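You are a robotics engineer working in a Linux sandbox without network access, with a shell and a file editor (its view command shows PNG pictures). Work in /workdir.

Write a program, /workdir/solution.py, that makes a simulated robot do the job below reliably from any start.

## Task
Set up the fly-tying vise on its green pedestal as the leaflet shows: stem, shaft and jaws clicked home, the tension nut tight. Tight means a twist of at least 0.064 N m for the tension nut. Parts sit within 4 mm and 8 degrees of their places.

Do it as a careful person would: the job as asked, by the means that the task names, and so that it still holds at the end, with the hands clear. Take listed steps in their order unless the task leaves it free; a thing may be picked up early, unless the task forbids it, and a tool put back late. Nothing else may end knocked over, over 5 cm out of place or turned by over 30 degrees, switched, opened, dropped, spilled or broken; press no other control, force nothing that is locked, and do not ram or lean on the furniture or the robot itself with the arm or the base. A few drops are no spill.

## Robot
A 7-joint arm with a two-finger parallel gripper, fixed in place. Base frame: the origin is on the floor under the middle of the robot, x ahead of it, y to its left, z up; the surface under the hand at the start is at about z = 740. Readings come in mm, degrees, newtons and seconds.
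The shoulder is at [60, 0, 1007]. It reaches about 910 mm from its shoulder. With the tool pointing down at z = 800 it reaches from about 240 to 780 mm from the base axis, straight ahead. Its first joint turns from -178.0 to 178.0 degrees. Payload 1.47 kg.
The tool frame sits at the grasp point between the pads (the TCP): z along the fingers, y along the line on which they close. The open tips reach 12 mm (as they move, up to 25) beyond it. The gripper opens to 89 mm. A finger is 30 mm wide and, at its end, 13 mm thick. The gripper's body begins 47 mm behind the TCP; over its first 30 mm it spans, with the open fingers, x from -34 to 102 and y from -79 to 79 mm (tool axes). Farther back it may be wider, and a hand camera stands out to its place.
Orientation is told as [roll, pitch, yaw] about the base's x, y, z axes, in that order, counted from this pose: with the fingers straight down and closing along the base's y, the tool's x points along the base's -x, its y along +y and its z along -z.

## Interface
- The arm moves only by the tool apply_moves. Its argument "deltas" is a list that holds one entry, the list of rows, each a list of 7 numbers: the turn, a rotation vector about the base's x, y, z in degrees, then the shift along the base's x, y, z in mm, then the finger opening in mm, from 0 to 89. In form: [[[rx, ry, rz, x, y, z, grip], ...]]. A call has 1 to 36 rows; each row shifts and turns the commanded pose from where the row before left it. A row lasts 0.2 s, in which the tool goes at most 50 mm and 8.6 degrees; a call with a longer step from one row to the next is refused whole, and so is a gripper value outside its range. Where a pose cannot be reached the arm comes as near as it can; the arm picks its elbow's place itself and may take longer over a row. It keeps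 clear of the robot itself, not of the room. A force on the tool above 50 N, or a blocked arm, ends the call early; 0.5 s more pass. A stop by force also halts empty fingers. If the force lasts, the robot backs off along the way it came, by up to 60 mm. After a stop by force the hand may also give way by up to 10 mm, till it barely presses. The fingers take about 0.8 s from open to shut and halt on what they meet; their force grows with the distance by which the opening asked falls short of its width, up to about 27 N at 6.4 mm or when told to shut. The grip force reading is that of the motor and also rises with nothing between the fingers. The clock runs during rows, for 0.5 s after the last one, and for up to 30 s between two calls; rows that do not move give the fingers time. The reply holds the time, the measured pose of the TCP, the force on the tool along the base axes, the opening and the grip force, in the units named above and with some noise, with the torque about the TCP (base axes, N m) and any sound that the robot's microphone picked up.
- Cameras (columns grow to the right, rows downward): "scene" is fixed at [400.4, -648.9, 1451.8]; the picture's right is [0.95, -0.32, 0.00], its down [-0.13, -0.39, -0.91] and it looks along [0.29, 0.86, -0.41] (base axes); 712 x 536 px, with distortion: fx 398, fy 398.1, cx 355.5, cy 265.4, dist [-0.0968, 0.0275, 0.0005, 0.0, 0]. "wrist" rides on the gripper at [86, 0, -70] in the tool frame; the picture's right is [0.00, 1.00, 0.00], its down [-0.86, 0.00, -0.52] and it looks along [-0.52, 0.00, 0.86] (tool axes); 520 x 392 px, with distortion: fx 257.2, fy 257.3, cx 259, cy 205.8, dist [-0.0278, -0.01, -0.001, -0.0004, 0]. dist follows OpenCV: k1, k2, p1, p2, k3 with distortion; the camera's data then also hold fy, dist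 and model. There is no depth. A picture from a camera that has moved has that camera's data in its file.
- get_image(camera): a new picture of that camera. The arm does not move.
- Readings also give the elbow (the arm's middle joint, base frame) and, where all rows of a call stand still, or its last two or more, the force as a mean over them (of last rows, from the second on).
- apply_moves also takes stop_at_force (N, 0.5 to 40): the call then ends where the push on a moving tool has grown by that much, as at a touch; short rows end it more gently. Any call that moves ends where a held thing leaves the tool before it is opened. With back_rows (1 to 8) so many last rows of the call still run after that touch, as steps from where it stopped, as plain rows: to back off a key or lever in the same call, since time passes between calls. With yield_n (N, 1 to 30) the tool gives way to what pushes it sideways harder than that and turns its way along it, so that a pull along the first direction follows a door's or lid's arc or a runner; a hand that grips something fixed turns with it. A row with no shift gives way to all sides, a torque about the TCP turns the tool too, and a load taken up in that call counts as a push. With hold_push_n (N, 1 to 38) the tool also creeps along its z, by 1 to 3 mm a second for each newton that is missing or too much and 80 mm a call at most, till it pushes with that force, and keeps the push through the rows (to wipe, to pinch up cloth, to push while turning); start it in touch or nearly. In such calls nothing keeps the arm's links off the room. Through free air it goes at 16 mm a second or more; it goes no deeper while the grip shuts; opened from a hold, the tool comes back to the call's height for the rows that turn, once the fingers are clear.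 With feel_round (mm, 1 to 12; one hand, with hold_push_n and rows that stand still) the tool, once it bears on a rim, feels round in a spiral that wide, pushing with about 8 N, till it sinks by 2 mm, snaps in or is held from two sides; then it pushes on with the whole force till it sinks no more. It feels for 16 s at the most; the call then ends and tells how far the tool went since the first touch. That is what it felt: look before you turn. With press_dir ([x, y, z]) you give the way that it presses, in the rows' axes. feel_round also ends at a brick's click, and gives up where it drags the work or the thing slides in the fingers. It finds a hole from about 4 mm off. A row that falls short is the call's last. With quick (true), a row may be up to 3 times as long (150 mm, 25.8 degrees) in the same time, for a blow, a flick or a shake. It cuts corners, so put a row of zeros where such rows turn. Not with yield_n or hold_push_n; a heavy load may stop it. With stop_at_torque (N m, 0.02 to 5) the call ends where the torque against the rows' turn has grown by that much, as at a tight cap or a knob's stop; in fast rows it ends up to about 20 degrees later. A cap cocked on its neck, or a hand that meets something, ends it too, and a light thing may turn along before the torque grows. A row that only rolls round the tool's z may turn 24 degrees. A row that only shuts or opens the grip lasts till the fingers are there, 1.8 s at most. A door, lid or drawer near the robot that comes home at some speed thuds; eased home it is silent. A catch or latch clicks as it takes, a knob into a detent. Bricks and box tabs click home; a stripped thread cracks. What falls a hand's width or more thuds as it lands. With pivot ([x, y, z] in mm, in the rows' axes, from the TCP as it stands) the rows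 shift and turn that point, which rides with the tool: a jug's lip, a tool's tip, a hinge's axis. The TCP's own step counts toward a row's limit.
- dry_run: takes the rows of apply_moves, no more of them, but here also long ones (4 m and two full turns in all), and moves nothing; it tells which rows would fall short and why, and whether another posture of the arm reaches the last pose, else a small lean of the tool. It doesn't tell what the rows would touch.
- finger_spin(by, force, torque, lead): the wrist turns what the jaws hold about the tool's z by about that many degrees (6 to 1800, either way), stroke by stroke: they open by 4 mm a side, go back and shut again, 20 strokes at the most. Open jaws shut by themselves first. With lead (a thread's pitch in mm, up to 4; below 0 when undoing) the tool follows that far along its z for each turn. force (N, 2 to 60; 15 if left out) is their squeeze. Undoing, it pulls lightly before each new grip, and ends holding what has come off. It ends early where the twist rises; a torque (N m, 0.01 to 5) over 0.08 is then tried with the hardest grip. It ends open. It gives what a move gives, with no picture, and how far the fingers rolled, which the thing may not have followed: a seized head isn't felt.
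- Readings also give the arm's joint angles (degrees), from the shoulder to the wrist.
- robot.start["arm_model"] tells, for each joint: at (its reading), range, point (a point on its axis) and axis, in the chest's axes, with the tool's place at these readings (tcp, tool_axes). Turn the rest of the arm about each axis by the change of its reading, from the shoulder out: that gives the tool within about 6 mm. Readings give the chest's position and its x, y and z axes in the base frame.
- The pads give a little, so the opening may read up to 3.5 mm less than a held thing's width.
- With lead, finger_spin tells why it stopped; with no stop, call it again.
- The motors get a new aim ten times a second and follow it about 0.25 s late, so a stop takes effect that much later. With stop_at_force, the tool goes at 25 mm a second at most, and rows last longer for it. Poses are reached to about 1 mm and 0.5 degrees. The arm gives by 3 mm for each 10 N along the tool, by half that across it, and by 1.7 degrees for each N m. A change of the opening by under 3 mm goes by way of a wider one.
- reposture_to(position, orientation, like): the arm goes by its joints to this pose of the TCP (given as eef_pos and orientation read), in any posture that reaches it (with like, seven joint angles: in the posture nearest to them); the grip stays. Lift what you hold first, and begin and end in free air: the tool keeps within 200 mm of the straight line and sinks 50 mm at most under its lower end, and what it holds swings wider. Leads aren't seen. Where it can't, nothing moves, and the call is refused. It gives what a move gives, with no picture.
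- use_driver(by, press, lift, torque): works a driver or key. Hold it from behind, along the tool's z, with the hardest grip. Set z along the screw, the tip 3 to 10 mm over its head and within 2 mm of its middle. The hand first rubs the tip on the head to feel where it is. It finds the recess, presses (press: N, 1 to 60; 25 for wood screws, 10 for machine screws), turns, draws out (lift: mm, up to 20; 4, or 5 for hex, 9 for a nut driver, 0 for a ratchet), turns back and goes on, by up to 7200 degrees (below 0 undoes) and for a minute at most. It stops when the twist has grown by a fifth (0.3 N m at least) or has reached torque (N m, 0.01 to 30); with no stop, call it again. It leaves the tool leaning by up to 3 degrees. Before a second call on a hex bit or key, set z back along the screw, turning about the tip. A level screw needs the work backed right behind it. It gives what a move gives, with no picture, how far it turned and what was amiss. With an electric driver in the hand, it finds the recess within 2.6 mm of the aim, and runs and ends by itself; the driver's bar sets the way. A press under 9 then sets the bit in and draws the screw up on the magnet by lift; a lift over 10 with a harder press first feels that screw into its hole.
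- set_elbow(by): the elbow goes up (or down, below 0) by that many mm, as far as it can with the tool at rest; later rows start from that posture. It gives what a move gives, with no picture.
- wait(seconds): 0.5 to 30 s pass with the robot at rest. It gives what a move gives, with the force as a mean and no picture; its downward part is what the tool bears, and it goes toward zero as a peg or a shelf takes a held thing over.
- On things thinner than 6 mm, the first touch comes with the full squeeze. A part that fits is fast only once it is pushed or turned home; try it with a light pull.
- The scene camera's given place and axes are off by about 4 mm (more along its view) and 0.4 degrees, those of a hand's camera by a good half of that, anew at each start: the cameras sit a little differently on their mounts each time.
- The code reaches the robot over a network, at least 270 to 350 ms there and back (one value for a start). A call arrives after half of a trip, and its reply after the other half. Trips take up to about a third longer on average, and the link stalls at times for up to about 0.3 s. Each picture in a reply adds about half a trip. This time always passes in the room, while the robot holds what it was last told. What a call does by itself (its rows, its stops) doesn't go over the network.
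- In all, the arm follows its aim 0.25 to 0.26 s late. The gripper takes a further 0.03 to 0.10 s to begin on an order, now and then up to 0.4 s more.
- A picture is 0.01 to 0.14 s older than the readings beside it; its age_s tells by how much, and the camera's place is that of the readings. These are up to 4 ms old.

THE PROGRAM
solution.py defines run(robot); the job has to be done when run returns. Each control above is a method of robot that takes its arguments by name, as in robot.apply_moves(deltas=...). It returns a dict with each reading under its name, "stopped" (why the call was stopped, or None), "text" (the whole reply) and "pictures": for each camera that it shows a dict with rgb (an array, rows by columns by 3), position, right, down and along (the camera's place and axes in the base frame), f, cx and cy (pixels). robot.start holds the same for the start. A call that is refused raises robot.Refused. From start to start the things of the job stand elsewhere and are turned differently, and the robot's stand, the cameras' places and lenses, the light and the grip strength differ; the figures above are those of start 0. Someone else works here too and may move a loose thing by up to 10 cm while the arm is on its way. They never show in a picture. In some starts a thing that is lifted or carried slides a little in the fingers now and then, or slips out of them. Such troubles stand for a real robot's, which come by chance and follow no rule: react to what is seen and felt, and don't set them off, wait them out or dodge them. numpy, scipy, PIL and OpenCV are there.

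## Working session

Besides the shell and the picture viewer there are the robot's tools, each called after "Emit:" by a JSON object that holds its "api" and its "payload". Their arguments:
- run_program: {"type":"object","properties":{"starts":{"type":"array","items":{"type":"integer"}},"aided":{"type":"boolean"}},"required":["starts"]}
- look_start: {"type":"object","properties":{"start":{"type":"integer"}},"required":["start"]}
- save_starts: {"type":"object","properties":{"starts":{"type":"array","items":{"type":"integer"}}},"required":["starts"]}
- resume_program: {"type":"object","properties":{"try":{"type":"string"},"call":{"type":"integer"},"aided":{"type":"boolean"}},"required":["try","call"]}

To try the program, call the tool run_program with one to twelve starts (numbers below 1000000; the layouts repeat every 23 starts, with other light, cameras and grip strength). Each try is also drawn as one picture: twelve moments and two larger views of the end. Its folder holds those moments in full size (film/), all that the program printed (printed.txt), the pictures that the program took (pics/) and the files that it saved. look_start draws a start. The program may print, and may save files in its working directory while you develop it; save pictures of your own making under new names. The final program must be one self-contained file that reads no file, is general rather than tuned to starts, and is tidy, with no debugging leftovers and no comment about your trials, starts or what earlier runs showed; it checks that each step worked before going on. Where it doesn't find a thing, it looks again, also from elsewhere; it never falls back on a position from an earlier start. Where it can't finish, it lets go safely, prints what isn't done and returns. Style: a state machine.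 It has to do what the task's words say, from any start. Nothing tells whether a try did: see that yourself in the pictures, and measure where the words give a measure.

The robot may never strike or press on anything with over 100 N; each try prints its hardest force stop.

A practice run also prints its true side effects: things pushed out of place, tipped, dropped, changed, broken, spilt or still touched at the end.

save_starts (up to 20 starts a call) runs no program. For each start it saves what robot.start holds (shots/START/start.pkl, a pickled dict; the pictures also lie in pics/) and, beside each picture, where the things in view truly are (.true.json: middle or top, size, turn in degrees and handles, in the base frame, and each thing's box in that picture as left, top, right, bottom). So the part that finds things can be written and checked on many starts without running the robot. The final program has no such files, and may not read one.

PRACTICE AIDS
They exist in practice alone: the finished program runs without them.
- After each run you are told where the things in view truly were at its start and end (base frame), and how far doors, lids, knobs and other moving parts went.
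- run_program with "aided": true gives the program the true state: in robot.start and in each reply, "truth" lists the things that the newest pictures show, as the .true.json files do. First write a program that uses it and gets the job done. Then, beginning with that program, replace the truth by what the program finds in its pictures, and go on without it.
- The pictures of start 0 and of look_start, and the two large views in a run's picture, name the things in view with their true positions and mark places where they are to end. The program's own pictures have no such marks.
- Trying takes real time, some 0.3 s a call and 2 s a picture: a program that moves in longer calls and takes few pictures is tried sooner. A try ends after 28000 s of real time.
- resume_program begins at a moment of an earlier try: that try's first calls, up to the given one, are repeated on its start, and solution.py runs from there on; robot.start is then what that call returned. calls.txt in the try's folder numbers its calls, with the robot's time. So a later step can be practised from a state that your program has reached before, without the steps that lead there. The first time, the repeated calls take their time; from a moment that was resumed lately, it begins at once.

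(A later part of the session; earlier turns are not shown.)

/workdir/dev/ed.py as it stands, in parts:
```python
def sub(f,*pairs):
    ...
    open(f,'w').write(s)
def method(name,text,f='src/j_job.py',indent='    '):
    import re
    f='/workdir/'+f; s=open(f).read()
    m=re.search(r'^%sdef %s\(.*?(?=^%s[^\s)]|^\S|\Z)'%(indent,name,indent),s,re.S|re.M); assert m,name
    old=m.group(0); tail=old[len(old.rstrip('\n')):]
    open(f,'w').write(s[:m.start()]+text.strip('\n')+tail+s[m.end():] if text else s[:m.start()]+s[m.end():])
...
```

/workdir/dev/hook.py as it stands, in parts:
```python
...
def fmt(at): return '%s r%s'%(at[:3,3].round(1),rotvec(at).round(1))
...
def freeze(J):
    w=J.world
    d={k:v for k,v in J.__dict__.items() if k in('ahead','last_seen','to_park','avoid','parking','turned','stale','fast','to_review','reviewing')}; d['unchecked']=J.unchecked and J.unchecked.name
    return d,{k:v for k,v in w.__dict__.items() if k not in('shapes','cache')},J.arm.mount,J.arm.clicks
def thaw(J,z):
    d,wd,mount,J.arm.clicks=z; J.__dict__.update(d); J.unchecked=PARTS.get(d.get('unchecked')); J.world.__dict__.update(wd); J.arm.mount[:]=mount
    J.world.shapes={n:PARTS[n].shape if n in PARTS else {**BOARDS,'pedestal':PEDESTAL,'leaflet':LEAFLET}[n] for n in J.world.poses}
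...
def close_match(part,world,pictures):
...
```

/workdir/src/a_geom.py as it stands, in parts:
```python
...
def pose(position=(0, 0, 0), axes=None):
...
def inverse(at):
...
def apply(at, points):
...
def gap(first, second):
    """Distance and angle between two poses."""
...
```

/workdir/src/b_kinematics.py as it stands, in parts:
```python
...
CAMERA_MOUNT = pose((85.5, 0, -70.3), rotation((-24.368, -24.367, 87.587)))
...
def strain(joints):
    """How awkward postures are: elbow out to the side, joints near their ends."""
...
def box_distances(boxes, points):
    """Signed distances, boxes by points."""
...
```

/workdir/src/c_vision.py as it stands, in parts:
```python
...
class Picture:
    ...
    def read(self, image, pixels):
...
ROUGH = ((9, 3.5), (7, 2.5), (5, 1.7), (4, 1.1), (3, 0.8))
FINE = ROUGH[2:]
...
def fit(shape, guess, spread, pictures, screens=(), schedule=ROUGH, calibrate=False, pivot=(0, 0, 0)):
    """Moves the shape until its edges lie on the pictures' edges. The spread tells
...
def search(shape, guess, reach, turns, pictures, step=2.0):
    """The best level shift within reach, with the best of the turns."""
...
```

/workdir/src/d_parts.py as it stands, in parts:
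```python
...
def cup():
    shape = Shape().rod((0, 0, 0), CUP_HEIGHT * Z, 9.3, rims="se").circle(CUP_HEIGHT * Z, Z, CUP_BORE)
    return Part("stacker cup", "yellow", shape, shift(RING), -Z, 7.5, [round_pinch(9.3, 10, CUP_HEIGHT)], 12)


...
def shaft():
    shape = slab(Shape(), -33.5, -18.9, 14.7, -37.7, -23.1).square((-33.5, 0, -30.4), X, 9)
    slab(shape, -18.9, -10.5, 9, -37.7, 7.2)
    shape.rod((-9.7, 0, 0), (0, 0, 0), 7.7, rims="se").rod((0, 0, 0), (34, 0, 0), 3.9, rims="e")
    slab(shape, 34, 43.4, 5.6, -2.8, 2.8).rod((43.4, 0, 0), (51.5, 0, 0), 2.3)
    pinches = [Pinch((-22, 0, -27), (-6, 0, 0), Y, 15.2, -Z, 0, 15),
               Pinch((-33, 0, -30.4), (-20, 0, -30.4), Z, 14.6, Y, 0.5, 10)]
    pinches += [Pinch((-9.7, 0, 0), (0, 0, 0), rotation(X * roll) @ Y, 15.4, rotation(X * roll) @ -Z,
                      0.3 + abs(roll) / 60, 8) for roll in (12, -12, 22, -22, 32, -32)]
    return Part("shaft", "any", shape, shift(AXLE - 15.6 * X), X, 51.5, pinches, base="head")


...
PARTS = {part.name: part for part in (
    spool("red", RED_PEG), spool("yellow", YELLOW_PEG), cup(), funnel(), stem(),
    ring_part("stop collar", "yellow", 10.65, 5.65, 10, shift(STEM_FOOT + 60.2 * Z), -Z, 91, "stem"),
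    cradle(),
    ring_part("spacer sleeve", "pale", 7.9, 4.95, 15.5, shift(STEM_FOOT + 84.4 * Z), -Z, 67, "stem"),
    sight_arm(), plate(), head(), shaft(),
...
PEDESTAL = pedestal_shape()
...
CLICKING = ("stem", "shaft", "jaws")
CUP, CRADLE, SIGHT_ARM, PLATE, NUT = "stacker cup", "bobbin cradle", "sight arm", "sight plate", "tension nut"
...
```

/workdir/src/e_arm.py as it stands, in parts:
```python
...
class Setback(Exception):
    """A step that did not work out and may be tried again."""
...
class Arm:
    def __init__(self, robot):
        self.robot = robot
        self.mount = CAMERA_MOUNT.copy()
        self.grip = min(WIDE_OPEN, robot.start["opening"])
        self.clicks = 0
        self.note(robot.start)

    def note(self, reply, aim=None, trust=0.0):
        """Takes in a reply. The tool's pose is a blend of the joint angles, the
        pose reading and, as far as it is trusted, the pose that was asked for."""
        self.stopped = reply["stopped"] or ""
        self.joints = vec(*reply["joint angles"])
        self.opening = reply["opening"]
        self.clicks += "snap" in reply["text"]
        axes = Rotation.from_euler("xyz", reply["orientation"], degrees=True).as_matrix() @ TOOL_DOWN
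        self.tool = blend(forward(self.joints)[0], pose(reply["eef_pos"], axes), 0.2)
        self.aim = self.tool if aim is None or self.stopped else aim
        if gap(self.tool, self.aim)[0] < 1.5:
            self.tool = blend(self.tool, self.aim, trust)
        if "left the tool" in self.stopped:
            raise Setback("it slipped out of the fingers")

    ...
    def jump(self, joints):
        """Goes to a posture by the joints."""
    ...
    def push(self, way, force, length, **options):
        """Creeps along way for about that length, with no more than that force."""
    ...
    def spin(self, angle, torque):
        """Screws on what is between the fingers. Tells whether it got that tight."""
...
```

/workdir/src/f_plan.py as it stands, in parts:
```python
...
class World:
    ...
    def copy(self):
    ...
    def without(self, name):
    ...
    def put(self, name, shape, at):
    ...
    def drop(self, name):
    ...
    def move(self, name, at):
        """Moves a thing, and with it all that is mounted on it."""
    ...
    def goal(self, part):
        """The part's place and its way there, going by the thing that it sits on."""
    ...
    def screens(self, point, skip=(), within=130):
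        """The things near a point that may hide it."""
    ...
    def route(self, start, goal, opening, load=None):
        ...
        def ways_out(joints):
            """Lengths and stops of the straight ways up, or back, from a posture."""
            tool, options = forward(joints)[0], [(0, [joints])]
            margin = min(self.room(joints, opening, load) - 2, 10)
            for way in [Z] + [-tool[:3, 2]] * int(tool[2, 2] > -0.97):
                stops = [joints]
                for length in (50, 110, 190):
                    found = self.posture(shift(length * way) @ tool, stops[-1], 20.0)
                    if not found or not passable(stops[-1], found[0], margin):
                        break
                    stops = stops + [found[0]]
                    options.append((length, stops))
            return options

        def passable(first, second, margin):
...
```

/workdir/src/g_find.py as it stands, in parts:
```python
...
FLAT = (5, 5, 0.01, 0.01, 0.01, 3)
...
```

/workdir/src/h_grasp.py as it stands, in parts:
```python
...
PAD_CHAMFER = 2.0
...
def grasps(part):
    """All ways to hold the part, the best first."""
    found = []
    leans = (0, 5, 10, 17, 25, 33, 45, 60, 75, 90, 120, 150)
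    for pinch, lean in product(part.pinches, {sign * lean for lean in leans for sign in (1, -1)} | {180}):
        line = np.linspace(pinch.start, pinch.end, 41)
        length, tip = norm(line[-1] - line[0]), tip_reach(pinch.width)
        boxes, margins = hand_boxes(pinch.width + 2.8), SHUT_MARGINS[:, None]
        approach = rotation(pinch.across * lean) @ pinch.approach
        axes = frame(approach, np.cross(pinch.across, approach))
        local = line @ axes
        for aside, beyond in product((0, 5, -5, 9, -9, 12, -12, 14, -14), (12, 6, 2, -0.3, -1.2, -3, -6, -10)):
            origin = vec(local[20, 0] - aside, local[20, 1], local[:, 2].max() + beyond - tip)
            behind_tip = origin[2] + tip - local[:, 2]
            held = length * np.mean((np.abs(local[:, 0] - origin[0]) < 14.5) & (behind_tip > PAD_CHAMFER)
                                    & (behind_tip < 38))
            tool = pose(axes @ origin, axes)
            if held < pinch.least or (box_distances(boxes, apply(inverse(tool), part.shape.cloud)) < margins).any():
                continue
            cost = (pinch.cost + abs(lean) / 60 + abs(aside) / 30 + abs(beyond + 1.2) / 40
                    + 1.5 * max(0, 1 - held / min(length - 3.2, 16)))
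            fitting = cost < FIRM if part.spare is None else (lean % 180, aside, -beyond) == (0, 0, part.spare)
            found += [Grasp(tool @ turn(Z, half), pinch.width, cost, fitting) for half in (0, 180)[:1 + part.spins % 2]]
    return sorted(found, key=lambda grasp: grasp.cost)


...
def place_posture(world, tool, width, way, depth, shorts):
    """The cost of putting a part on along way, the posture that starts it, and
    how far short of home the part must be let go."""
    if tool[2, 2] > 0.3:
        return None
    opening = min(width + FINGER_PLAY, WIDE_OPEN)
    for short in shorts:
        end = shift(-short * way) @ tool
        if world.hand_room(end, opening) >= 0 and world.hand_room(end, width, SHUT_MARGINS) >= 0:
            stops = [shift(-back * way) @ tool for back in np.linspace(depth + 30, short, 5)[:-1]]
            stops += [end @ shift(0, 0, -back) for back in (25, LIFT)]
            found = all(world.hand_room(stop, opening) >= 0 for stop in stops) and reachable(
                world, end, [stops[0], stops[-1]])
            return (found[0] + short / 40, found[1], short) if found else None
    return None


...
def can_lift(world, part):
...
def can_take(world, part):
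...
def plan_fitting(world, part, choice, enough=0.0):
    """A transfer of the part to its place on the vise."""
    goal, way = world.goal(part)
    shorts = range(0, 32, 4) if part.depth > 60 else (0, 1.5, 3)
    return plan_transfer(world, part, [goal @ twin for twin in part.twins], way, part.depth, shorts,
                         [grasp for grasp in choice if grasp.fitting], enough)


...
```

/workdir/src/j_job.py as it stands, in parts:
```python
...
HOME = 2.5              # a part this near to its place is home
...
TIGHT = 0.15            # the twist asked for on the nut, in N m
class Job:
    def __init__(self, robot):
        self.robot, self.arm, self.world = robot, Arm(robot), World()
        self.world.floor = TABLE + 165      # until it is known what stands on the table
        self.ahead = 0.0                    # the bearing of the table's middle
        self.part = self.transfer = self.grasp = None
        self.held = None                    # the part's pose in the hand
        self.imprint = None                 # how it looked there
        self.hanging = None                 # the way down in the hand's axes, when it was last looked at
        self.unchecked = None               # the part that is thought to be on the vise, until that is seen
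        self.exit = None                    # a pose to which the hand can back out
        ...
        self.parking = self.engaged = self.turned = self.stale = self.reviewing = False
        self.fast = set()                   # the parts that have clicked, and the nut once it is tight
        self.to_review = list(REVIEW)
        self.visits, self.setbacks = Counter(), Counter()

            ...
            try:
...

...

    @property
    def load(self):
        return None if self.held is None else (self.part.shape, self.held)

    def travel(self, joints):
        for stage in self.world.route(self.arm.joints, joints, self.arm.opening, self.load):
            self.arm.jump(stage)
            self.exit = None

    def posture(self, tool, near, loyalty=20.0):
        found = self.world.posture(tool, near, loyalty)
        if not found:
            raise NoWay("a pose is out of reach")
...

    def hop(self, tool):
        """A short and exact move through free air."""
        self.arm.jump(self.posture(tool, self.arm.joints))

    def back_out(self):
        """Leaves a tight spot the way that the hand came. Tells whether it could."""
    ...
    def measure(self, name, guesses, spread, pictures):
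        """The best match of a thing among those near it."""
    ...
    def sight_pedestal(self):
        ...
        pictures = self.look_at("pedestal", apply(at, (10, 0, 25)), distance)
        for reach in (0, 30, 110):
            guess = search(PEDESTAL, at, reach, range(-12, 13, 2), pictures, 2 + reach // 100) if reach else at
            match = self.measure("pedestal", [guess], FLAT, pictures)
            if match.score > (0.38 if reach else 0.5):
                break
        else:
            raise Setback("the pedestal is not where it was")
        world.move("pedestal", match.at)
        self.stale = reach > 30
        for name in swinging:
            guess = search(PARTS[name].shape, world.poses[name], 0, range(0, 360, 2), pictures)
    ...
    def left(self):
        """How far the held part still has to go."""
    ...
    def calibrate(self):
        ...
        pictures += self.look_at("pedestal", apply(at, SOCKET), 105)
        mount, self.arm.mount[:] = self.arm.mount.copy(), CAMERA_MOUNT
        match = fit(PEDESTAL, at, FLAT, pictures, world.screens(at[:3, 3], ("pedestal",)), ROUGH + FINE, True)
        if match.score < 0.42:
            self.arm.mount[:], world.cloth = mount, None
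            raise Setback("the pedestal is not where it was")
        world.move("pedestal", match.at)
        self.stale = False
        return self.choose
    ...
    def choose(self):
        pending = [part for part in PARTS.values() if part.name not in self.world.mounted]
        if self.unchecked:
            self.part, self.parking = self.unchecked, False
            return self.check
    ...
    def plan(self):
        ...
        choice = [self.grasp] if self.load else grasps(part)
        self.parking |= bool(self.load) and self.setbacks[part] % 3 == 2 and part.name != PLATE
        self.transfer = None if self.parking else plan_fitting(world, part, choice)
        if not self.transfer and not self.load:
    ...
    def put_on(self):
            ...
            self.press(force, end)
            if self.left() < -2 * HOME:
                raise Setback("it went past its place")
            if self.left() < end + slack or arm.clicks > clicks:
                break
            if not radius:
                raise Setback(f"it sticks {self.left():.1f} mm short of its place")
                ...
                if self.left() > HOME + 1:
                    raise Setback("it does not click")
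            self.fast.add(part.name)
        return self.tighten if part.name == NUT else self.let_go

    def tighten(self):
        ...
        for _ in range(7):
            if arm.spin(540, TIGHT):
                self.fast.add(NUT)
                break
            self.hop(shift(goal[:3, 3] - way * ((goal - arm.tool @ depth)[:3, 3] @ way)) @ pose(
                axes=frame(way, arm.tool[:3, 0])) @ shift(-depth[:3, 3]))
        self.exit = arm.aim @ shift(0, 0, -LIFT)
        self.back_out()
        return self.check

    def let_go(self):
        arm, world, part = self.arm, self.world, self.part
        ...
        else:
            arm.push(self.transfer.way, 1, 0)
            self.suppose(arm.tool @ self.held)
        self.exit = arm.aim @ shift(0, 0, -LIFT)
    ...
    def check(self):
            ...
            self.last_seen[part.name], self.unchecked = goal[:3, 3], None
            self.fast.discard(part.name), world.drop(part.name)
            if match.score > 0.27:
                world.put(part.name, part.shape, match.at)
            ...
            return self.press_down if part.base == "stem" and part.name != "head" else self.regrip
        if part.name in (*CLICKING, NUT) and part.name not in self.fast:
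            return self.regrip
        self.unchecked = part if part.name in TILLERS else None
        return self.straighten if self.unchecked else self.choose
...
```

```bash
cd /workdir/dev && cat > /tmp/e3.py <<'E'
exec(open('/workdir/dev/ed.py').read())
sub('src/e_arm.py','''        self.clicks += "snap" in reply["text"]
''','''        self.clicks += reply["text"].count("snap") - reply["text"].count("pop")
''','''        self.clicks = 0
''','''        self.clicks = 0     # the catches that were heard to take, and not to let go again
''')
sub('src/h_grasp.py','''            held = length * np.mean((np.abs(local[:, 0] - origin[0]) < 14.5) & (behind_tip > PAD_CHAMFER)
                                    & (behind_tip < 38))
            tool = pose(axes @ origin, axes)
            if held < pinch.least or (box_distances(boxes, apply(inverse(tool), part.shape.cloud)) < margins).any():
                continue
''','''            off_middle = np.abs(local[:, 0] - origin[0])[(behind_tip > PAD_CHAMFER) & (behind_tip < 38)]
            held, tool = length * (off_middle < 14.5).sum() / len(line), pose(axes @ origin, axes)
            if held < pinch.least or off_middle.min() > 10 or (
                    box_distances(boxes, apply(inverse(tool), part.shape.cloud)) < margins).any():
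                continue
''',
'''    shorts = range(0, 32, 4) if part.depth > 60 else (0, 1.5, 3)
''','''    shorts = (-2,) if part.name in CLICKING else range(0, 32, 4) if part.depth > 60 else (0, 1.5, 3)
''',
'''            return (found[0] + short / 40, found[1], short) if found else None''','''            return (found[0] + max(short, 0) / 40, found[1], max(short, 0)) if found else None''',
'''    how far short of home the part must be let go."""''','''    how far short of home the part must be let go. A short below zero asks for room to spare."""''')
sub('src/d_parts.py','0.3 + abs(roll) / 60, 8) for roll','0.3 + abs(roll) / 60, 5) for roll')
sub('src/f_plan.py','''                    if not found or not passable(stops[-1], found[0], margin):
''','''                    if not found or strain(found[0]) > strain(joints) + 2.5 or not passable(stops[-1], found[0], margin):
''')
sub('src/j_job.py',
'''        """A short and exact move through free air."""
        self.arm.jump(self.posture(tool, self.arm.joints))
''','''        """A short move through free air: by the joints, which is the more exact, if they need turn but little."""
        found = self.world.posture(tool, self.arm.joints, 5.0)
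        if found and np.abs(found[0] - self.arm.joints).max() < 25:
            self.arm.jump(found[0])
        elif not self.arm.move(tool, 3, 4):
            raise Setback("the hand met something")
''',
'''        for reach in (0, 30, 110):
            guess = search(PEDESTAL, at, reach, range(-12, 13, 2), pictures, 2 + reach // 100) if reach else at
            match = self.measure("pedestal", [guess], FLAT, pictures)
            if match.score > (0.38 if reach else 0.5):
                break
        else:
            raise Setback("the pedestal is not where it was")
        world.move("pedestal", match.at)
        self.stale = reach > 30
''','''        guesses = []
        for reach, least in ((0, 0.5), (30, 0.38), (110, 0.33)):
            guesses.append(search(PEDESTAL, at, reach, range(-12, 13, 2), pictures, 2 + reach // 100) if reach else at)
            match = self.measure("pedestal", guesses, FLAT, pictures)
            if match.score > least:
                break
        else:
            raise Setback("the pedestal is not where it was")
        world.move("pedestal", match.at)
        self.stale = gap(at, match.at)[0] > 30
''',
'''        mount, self.arm.mount[:] = self.arm.mount.copy(), CAMERA_MOUNT
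        match = fit(PEDESTAL, at, FLAT, pictures, world.screens(at[:3, 3], ("pedestal",)), ROUGH + FINE, True)
        if match.score < 0.42:
            self.arm.mount[:], world.cloth = mount, None
            raise Setback("the pedestal is not where it was")
        world.move("pedestal", match.at)
''','''        screens, fits = world.screens(at[:3, 3], ("pedestal",)), []
        for mount in (self.arm.mount.copy(), CAMERA_MOUNT):
            self.arm.mount[:] = mount
            fits.append((fit(PEDESTAL, at, FLAT, pictures, screens, ROUGH + FINE, True), self.arm.mount.copy()))
        match, self.arm.mount[:] = max(fits, key=lambda pair: pair[0].score)
        if match.score < 0.42:
            self.arm.mount[:], world.cloth = CAMERA_MOUNT, None
            raise Setback("the pedestal is not where it was")
        world.move("pedestal", match.at)
''',
'''        self.fast = set()                   # the parts that have clicked, and the nut once it is tight
''','''        self.tight = False                  # the nut
''',
'''    def travel(self, joints):''','''    @property
    def fast(self):
        """The parts that have clicked, and the nut once it is tight."""
        return CLICKING[:max(self.arm.clicks, 0)] + (NUT,) * self.tight

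    @property
    def loose(self):
        """The parts on the vise that have yet to be made fast."""
        return [part for name, part in PARTS.items()
                if name in (*CLICKING, NUT) and name in self.world.mounted and name not in self.fast]

    def travel(self, joints):''',
'''        if self.unchecked:
            self.part, self.parking''','''        if self.loose and not self.load:
            self.unchecked = self.loose[0]
        if self.unchecked:
            self.part, self.parking''',
'''        self.parking |= bool(self.load) and self.setbacks[part] % 3 == 2 and part.name != PLATE
''','''        if self.load and (self.loose or (self.setbacks[part] % 3 == 2 and part.name != PLATE)):
            self.parking = True
''',
'''            if self.left() < -2 * HOME:
                raise Setback("it went past its place")
''','''            if self.left() < -2 * HOME:
                raise Setback("it went past its place")
            if arm.clicks < clicks:
                raise Setback("it pushed another part loose")
''',
'''                    raise Setback("it does not click")
            self.fast.add(part.name)
''','''                    raise Setback("it does not click")
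            arm.clicks = CLICKING.index(part.name) + 1
''',
'''            if arm.spin(540, TIGHT):
                self.fast.add(NUT)
                break
''','''            self.tight = arm.spin(540, TIGHT)
            if self.tight or NUT not in [part.name for part in self.loose[:1]]:
                break
''',
'''        self.back_out()
        return self.check

    def let_go''','''        self.back_out()
        return self.choose

    def let_go''',
'''            arm.push(self.transfer.way, 1, 0)
''','''            if part.name not in CLICKING:
                arm.push(self.transfer.way, 1, 0)
''',
'''            self.fast.discard(part.name), world.drop(part.name)
''','''            self.tight &= part.name != NUT
            world.drop(part.name)
''',
'''        if part.name in (*CLICKING, NUT) and part.name not in self.fast:
            return self.regrip
''','''        if part in self.loose:
            return self.regrip
''')
E
python /tmp/e3.py; sed -i "s/'stale','fast','to_review'/'stale','tight','to_review'/; s/d,wd,mount,J.arm.clicks=z; /d,wd,mount,J.arm.clicks=z; J.tight=NUT in d.pop('fast',()); /" hook.py
cat > /tmp/t.py <<'E'
exec(open('q.py').read())
J,P,more=load('041_start5/p1374_find_crank.pkl'); w=J.world; p=PARTS['crank']
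w.put('crank',p.shape,close_match(p,w,P).at); at=w.poses['crank']; print(fmt(at),can_lift(w,p),can_take(w,p))
for n in w.poses:
    if n!='crank':
        v=w.without(n); d=cdist(apply(w.poses[n],w.shapes[n].cloud),[at[:3,3]]).min()
        if d<150: print(n,round(d),can_take(v,p))
for n in ('shaft','jaws','stem','washer','stacker cup'): print(n,len(grasps(PARTS[n])))
for n in ('shaft','jaws'):
    J,P,more=load('041_start3/ck0731.pkl' if 0 else sorted(glob.glob('/workdir/runs/041_start3/ck*.pkl'))[-1]); w=J.world
    for m in list(PARTS)[list(PARTS).index(n):]: w.drop(m)
    p=PARTS[n]; goal,way=w.goal(p); k=0
    for g in grasps(p):
        if g.fitting and place_posture(w,goal@g.tool,g.width,way,p.depth,(-2,)):
            k+=1
            if k<12: print(n,'%.2f'%g.cost,fmt(g.tool))
    print(k)
E
OMP_NUM_THREADS=1 python /tmp/t.py
```

```text
[340.6 461.8 745.2] r[  -2.8    1.  -143.3] True False
pedestal 56 False
stem board 11 True
yellow spool 126 False
stem 88 False
stop collar 107 False
bobbin cradle 115 False
spacer sleeve 128 False
sight arm 139 False
shaft 6820
jaws 1318
stem 8769
washer 478
stacker cup 1182
shaft 0.17 [-19.    0.   -0.6] r[  0. 180.   0.]
shaft 0.17 [-19.    0.   -0.6] r[180.   0.   0.]
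shaft 0.19 [-19.    0.   -1.5] r[  0. 180.   0.]
shaft 0.19 [-19.    0.   -1.5] r[180.   0.   0.]
shaft 0.21 [-19.    0.    1.2] r[  0. 180.   0.]
shaft 0.21 [-19.    0.    1.2] r[180.   0.   0.]
shaft 0.25 [-20.2   0.   -0.4] r[  0. 175.   0.]
shaft 0.25 [-20.2   0.   -0.4] r[179.8   0.    7.9]
shaft 0.27 [-20.1   0.   -1.3] r[  0. 175.   0.]
shaft 0.27 [-20.1   0.   -1.3] r[179.8   0.    7.9]
shaft 0.29 [-19.    0.    4.2] r[  0. 180.   0.]
260
jaws 0.08 [-17.5  -3.1  24.2] r[  0. 180.   0.]
jaws 0.16 [-15.9  -3.1  25. ] r[  -0. -175.   -0.]
jaws 0.18 [-17.5  -3.1  20.2] r[  0. 180.   0.]
jaws 0.25 [-22.5  -3.1  24.2] r[  0. 180.   0.]
jaws 0.25 [-14.2  -3.1  25.7] r[  -0. -170.   -0.]
jaws 0.26 [-16.3  -3.1  21. ] r[  -0. -175.   -0.]
jaws 0.33 [-17.5  -3.1  14.2] r[  0. 180.   0.]
jaws 0.33 [-20.9  -3.1  25.4] r[  -0. -175.   -0.]
jaws 0.33 [-23.9  -3.1  22.9] r[  0. 175.   0.]
jaws 0.35 [-22.5  -3.1  20.2] r[  0. 180.   0.]
jaws 0.35 [-14.9  -3.1  21.7] r[  -0. -170.   -0.]
101
```

```bash
cd /workdir; ls; ls dev src; wc -l src/*; cat dev/res.sh; cat dev/v.sh; cat dev/build.py
```

```text
dev
pics
runs
shots
solution.py
src
start0
dev:
base.py
build.py
cal1.npy
dbg.py
dimfit.py
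ed.py
fit1.py
fit2.py
fit3.py
fit4.pkl
fit4.py
fit5.py
hook.py
kin.py
leaf.py
lg.sh
lib.py
m_scene0.png
m_scene1.png
m_wrist0.png
m_wrist1.png
mont.py
mont2.py
noise.py
orth.py
q.py
rec.py
res.sh
s.sh
sheet.py
showsurvey.py
src_old
st.py
sv.py
t_a.py
t_b.py
t_board.py
t_c.py
t_d.py
t_dbg.py
t_fix.py
t_g.py
t_green.py
t_ik.py
t_jaw.py
t_l.py
t_m.py
t_mount.py
t_plan.py
t_r.py
t_sim.py
t_x.py
t_y.py
tab.py
truth.py
v.png
v.sh
v2.png
wl.py
worlds
x_job.py
x_rep.py
x_run.py
x_survey.py
x_w1.py

src:
a_geom.py
b_kinematics.py
c_vision.py
d_parts.py
e_arm.py
f_plan.py
g_find.py
h_grasp.py
i_drag.py
j_job.py
   265 src/a_geom.py
   128 src/b_kinematics.py
   261 src/c_vision.py
   254 src/d_parts.py
    92 src/e_arm.py
   227 src/f_plan.py
   263 src/g_find.py
   189 src/h_grasp.py
   104 src/i_drag.py
   642 src/j_job.py
  2425 total
#!/bin/sh
# res.sh [checkpoint [stop]] : dev build
cd /workdir/dev; sed "s|^RESUME=None; STOP=None|RESUME=$( [ -n "$1" ] && [ "$1" != - ] && echo "'/workdir/runs/$1.pkl'" || echo None); STOP=$( [ -n "$2" ] && echo "'$2'" || echo None)|" hook.py > /tmp/hook_built.py; python build.py /tmp/hook_built.py; grep "^RESUME" ../solution.py
#!/bin/sh
# v.sh dir pattern [lines]: log from the first line matching pattern, terse
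awk -v pat="$2" '$0 ~ pat {p=1} p' /workdir/runs/$1/log.txt | grep -v "repos.* op [0-9.]* $\|^> .* \(choose\|aim\|plan\|carry\|recover\|take\|find\|let_go\) \|n: 1, grip\|wait\|measure pedestal 0.[5-9]" | sed 's/  */ /g; s/sum: \[0.0, 0.0, 0.0\], //; s/hold_push_n/push/; s/stop_at_force/saf/; s/, grip: 0.0//; s/the tool went since the first touch/went/; s/the commanded pose is now the measured one//; s/the force on the tool changed by as much as was asked/touch/; s/it sank and bears again, or is held from two sides/sank/; s/ t [0-9.]* / /; s/apply //' | cut -c1-${W:-185} | head -${3:-30}
"""build.py [extra files...] : concatenates src/*.py (+ extras) into solution.py"""
import sys,glob
def source(extra=()):
    return '\n\n'.join(open(f).read().rstrip('\n')+'\n' for f in sorted(glob.glob('/workdir/src/*.py'))+list(extra))
def load(g):
    for f in sorted(glob.glob('/workdir/src/*.py')): exec(compile(open(f).read(),f,'exec'),g)
if __name__=='__main__':
    open('/workdir/solution.py','w').write(source(sys.argv[1:]))
```

```bash
cd /workdir; cat src/j_job.py | head -330
```

```text
# ---------------------------------------------------------------------------
# The job, as a state machine. Each state is a method that returns the next
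# state; a Setback in any of them leads to recover.
# ---------------------------------------------------------------------------

SURVEY = ((375, 12, (-45, -15, 15, 45)), (500, 20, (44, 22, 0, -22, -44)),
          (590, 37, (-42.5, -25.5, -8.5, 8.5, 25.5, 42.5)))      # reach, tilt and bearings of its pictures
SIDE_LEANS = (15, 35, 55)
MOST_VISITS = 14        # to one state for one part
REVIEW = ("stacker funnel", "head", CRADLE, PLATE)      # what later steps may disturb
HOME = 2.5              # a part this near to its place is home
THREAD = 4.7            # the nut's way along the thread
TIGHT = 0.15            # the twist asked for on the nut, in N m


class Job:
    def __init__(self, robot):
        self.robot, self.arm, self.world = robot, Arm(robot), World()
        self.world.floor = TABLE + 165      # until it is known what stands on the table
        self.ahead = 0.0                    # the bearing of the table's middle
        self.part = self.transfer = self.grasp = None
        self.held = None                    # the part's pose in the hand
        self.imprint = None                 # how it looked there
        self.hanging = None                 # the way down in the hand's axes, when it was last looked at
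        self.unchecked = None               # the part that is thought to be on the vise, until that is seen
        self.exit = None                    # a pose to which the hand can back out
        self.last_seen = {}
        self.to_park, self.avoid, self.drags = [], [], []
        self.parking = self.engaged = self.turned = self.stale = self.reviewing = False
        self.tight = False                  # the nut
        self.to_review = list(REVIEW)
        self.visits, self.setbacks = Counter(), Counter()

    def run(self):
        state = self.find_pedestal
        while state:
            self.visits[state.__name__, self.part] += 1
            if self.visits[state.__name__, self.part] > MOST_VISITS and state != self.give_up:
                state = self.give_up
            try:
                state = state()
            except (Setback, self.robot.Refused) as setback:
                print(f"{self.part.name if self.part else 'table'}: {setback}")
                state = self.recover

    # Helpers ---------------------------------------------------------------

    @property
    def load(self):
        return None if self.held is None else (self.part.shape, self.held)

    @property
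    def fast(self):
        """The parts that have clicked, and the nut once it is tight."""
        return CLICKING[:max(self.arm.clicks, 0)] + (NUT,) * self.tight

    @property
    def loose(self):
        """The parts on the vise that have yet to be made fast."""
        return [part for name, part in PARTS.items()
                if name in (*CLICKING, NUT) and name in self.world.mounted and name not in self.fast]

    def travel(self, joints):
        for stage in self.world.route(self.arm.joints, joints, self.arm.opening, self.load):
            self.arm.jump(stage)
            self.exit = None

    def posture(self, tool, near, loyalty=20.0):
        found = self.world.posture(tool, near, loyalty)
        if not found:
            raise NoWay("a pose is out of reach")
        return found[0]

    def hop(self, tool):
        """A short move through free air: by the joints, which is the more exact, if they need turn but little."""
        found = self.world.posture(tool, self.arm.joints, 5.0)
        if found and np.abs(found[0] - self.arm.joints).max() < 25:
            self.arm.jump(found[0])
        elif not self.arm.move(tool, 3, 4):
            raise Setback("the hand met something")

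    def back_out(self):
        """Leaves a tight spot the way that the hand came. Tells whether it could."""
        way_out, self.exit = self.exit, None
        return way_out is None or self.arm.move(way_out, 5, 5 if self.load else 8)

    def look_from(self, postures):
        pictures = []
        for joints in postures:
            with suppress(NoWay):
                self.travel(joints)
                if not self.load:
                    self.arm.fingers(WIDE_OPEN)
                pictures.append(self.arm.look())
        if not pictures:
            raise Setback("there is no place to look from")
        return pictures

    def look_at(self, name, target, distance, count=3, leans=(0, 28, 50)):
        return self.look_from(self.world.views(target, count, distance, self.arm.joints, (name,), leans, self.load))

    def look_beside(self, part, at):
        """Pictures of the whole of a part on the vise."""
        return self.look_at(part.name, apply(at, part.shape.middle), 95 + 0.7 * part.shape.radius, 3, SIDE_LEANS)

    def look_down(self, places):
        """Pictures from high above the table, for places given as reach, bearing and tilt."""
        def postures_above():
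            for place in places:
                for tool in [shift(up * Z) @ survey_pose(*place) for up in (0, 40, 80, 120)]:
                    found = self.world.posture(tool, self.arm.joints)
                    if found and self.world.room(found[0], WIDE_OPEN, self.load) > 15:
                        yield found[0]
                        break
        return self.look_from(postures_above())

    def measure(self, name, guesses, spread, pictures):
        """The best match of a thing among those near it."""
        shape = PARTS[name].shape if name in PARTS else self.world.shapes[name]
        screens = self.world.screens(apply(guesses[0], shape.middle), (name,), shape.radius + 90)
        return best_fit(shape, guesses, spread, pictures, screens)

    def sight_pedestal(self):
        """Measures the pedestal anew; after a setback from farther off, with the parts that may have swung."""
        world, at = self.world, self.world.poses["pedestal"]
        swinging = [name for name in (CRADLE, SIGHT_ARM) if name in world.mounted and self.stale]
        distance = 310 if swinging else 230 if "stem" in world.mounted else 150
        pictures = self.look_at("pedestal", apply(at, (10, 0, 25)), distance)
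        guesses = []
        for reach, least in ((0, 0.5), (30, 0.38), (110, 0.33)):
            guesses.append(search(PEDESTAL, at, reach, range(-12, 13, 2), pictures, 2 + reach // 100) if reach else at)
            match = self.measure("pedestal", guesses, FLAT, pictures)
            if match.score > least:
                break
        else:
            raise Setback("the pedestal is not where it was")
        world.move("pedestal", match.at)
        self.stale = gap(at, match.at)[0] > 30
        for name in swinging:
            guess = search(PARTS[name].shape, world.poses[name], 0, range(0, 360, 2), pictures)
            match = self.measure(name, [world.poses[name], guess], (0.1, 0.1, 0.1, 0.1, 0.1, 3), pictures)
            if match.score > 0.33:
                world.move(name, match.at)

    def sight_mounted(self, name, target=None):
        """Measures a part on the vise anew: as a whole, or from close by at one place."""
        world, shape, at = self.world, PARTS[name].shape, self.world.poses[name]
        if name == "stem":
            at = pose(at[:3, 3], frame(at[:3, 2], world.poses["pedestal"][:3, 0]))
        pictures = self.look_beside(PARTS[name], at) if target is None else self.look_at(name, target, 110, 3, SIDE_LEANS)
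        guesses = [at, search(shape, at, 6, range(-30, 31, 2) if name in TILLERS else (0,), pictures)]
        match = self.measure(name, guesses, (1.5, 1.5, 1, 1, 1, 0.01) if name == "stem" else (2, 2, 1.5, 3, 3, 4), pictures)
        if match.score < 0.3:
            raise Setback(f"the {name} is not where it was")
        world.move(name, match.at)

    def sight_held(self):
        """A picture in the hand's own frame."""
        picture = self.arm.look()
        picture.carrier, picture.opening = np.eye(4), self.arm.opening + 3
        return picture

    def take_imprint(self, picture):
        shape, pivot = self.part.shape, apply(inverse(self.held), 15 * Z)
        seen = fit(shape, self.held, (0.7, 0.3, 0.01, 0.5, 1, 0.5), [picture], schedule=FINE, pivot=pivot)
        self.imprint, self.hanging = Imprint(shape, seen.at, picture), -self.arm.tool[2, :3]

    def slid(self):
        """Tells whether the part has slid in the fingers, and notes by how much. One
        picture tells little of depth, so it is taken to slide a way that it has hung."""
        if self.arm.opening < 0.6 * self.grasp.width:
            raise Setback("it slipped out of the fingers")
        picture = self.sight_held()
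        ways = [unit(way * (1, 0, 1)) for way in (self.hanging, -self.arm.tool[2, :3])]
        step = min(40 / self.part.shape.radius, 3)
        motions = [(shift(length * way) @ turn(Y, k * step, 15 * Z), 0.004 * abs(k) + 0.003 * abs(length))
                   for way in ways for length in np.arange(-3, 12, 0.6) for k in range(-8, 9)]
        share, motion = max(((self.imprint.agreement(motion, picture) - doubt, motion) for motion, doubt in motions),
                            key=lambda pair: pair[0])
        if share < self.imprint.agreement(np.eye(4), picture) + 0.12:
            return False
        self.held = motion @ self.held
        askew = self.part.spare is not None and abs(self.held[2, 2]) < np.cos(np.radians(5))
        self.grasp = replace(self.grasp, tool=inverse(self.held), fitting=self.grasp.fitting and not askew)
        self.take_imprint(picture)
        return True

    def suppose(self, at):
        """Takes the part to be on the vise, no longer in the hand."""
        self.world.mount(self.part.name, at)
        self.held, self.unchecked, self.engaged = None, self.part, False

    def short_of(self, distance):
        """The tool's pose with the part so far short of its goal."""
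        return shift(-distance * self.transfer.way) @ self.transfer.goal @ inverse(self.held)

    def left(self):
        """How far the held part still has to go."""
        return (self.transfer.goal - self.arm.tool @ self.held)[:3, 3] @ self.transfer.way

    def press(self, force, end):
        """Pushes the held part until it is so near to its goal, or comes no farther."""
        before = np.inf
        while end + 0.5 < (left := self.left()) < before - 0.7:
            self.arm.push(self.transfer.way, force, left - end)
            before = left

    def close_on(self, tool, width):
        """Goes from a pose behind the tool's pose to that pose, and grasps."""
        arm = self.arm
        self.exit = arm.aim
        tips = apply(tool, box_corners(hand_boxes(arm.grip)[:4]).reshape(-1, 3))
        slack = (tips[:, 2] - self.world.level(tips)).min()
        if slack > 2.5:
            arm.move(tool, 3, 4)
        elif arm.move(tool @ shift(0, 0, -5), 3, 4):
            arm.move(shift(-(slack + 2) * Z) @ tool, 0.7, 2)
        miss = (inverse(tool) @ arm.tool)[:3, 3]
        if miss[2] < -2.5:
            raise Setback("the fingers met something on their way")
        arm.fingers(0)
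        if not max(width - 4, 0.6 * width) < arm.opening < width + 2:
            raise Setback(f"the fingers closed to {arm.opening:.1f} mm instead of {width:.1f}")
        return miss * (1, 0, 1)

    def pinch_pose(self, poses, opening, near):
        """Of the tool poses the one that is best reached from straight behind, and the posture there."""
        options = [(found, tool) for tool in poses if (found := pick_posture(self.world, tool, opening, np.zeros(3)))]
        if not options:
            raise Setback("the hand has no room")
        (_, joints), tool = min(options, key=lambda pair: pair[0][0] + abs(pair[0][1][6] - near[6]) / 1000)
        return tool, joints

    # States: getting to know the table -------------------------------------

    def find_pedestal(self):
        pictures = [Picture(shot) for shot in self.robot.start["pictures"].values()]
        start = bearing(self.arm.tool[:3, 3] - SHOULDER)
        for side in (0, -35, 35, -70):
            contrast, at = max((Overview([picture], 2500).green_patch() for picture in pictures),
                               key=lambda pair: pair[0])
            if contrast > 0.42:
                self.ahead = bearing(at[:3, 3] - SHOULDER)
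                return self.survey
            pictures = self.look_down([(500, start + side, 25)])
        raise Setback("the pedestal is not to be seen")

    def survey(self):
        world, pictures = self.world, []
        first = world.cloth is None
        for _ in range(2):
            offset = RANDOM.uniform(-11, 11) if pictures or not first else 0
            way = 1 if wrap(bearing(self.arm.tool[:3, 3] - SHOULDER) - self.ahead) < 0 else -1
            pictures += self.look_down([(max(reach + 3 * offset, 375), self.ahead + way * side + offset, tilt)
                                        for reach, tilt, sides in SURVEY for side in sides])
            take_stock(world, pictures, first)
            if all(name in world.poses for name in PARTS) or not first:
                break
        self.stale = True
        return self.calibrate if first else self.choose

    def calibrate(self):
        """Corrects the camera's mount, and with it the pedestal's pose, in close pictures."""
        world, at = self.world, self.world.poses["pedestal"]
        pictures = self.look_at("pedestal", apply(at, (10, 0, 25)), 150, 4)
        pictures += self.look_at("pedestal", apply(at, SOCKET), 105)
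        screens, fits = world.screens(at[:3, 3], ("pedestal",)), []
        for mount in (self.arm.mount.copy(), CAMERA_MOUNT):
            self.arm.mount[:] = mount
            fits.append((fit(PEDESTAL, at, FLAT, pictures, screens, ROUGH + FINE, True), self.arm.mount.copy()))
        match, self.arm.mount[:] = max(fits, key=lambda pair: pair[0].score)
        if match.score < 0.42:
            self.arm.mount[:], world.cloth = CAMERA_MOUNT, None
            raise Setback("the pedestal is not where it was")
        world.move("pedestal", match.at)
        self.stale = False
        return self.choose

    # States: one part -------------------------------------------------------

    def choose(self):
        pending = [part for part in PARTS.values() if part.name not in self.world.mounted]
        if self.loose and not self.load:
            self.unchecked = self.loose[0]
        if self.unchecked:
            self.part, self.parking = self.unchecked, False
            return self.check
        if not pending:
            self.part = None
            return self.inspect
        if not self.load:
            self.parking = bool(self.to_park)
            self.part = PARTS[self.to_park[0]] if self.parking else pending[0]
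            if not self.parking and self.part.name == "stem" and not self.turned:
                return self.turn_pedestal
        return self.aim

    def aim(self):
        """Measures the thing onto which the part goes, where it first meets it."""
        world, part = self.world, self.part
        while self.stale:
            self.sight_pedestal()
        if part.base != "pedestal" and part.base in world.mounted and not self.parking:
            goal, way = world.goal(part)
            cloud = apply(world.poses[part.base], world.shapes[part.base].cloud)
            entry = cloud[np.linalg.norm(cloud - goal[:3, 3] + part.depth * way, axis=1).argmin()]
            self.sight_mounted(part.base, entry + 10 * way)
        return self.plan if self.load else self.find

    def find(self):
        world, part = self.world, self.part
        if part.name not in world.poses:
            return self.hunt
        middle = apply(world.poses[part.name], part.shape.middle)
        match = close_match(part, world, self.look_at(part.name, middle, 95 + 0.7 * part.shape.radius))
        self.last_seen[part.name] = middle
        if match.score < 0.36 - 0.01 * self.visits["find", part]:
            if match.score < 0.24:
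                world.blanks.append((part.name, apply(world.poses[part.name], part.mark)))
            world.drop(part.name)
            return self.hunt
        world.put(part.name, part.shape, match.at)
        return self.find if norm(apply(match.at, part.shape.middle) - middle) > 15 else self.plan

    def hunt(self):
        """Looks round the place where the part was last seen; now and then also on the vise."""
        world, name = self.world, self.part.name
        if name in self.last_seen:
            spot = vec(*self.last_seen.pop(name)[:2], TABLE + 10)
            pictures = self.look_at(name, spot, 215 + self.part.shape.radius, 5, (0, 15, 30))
```

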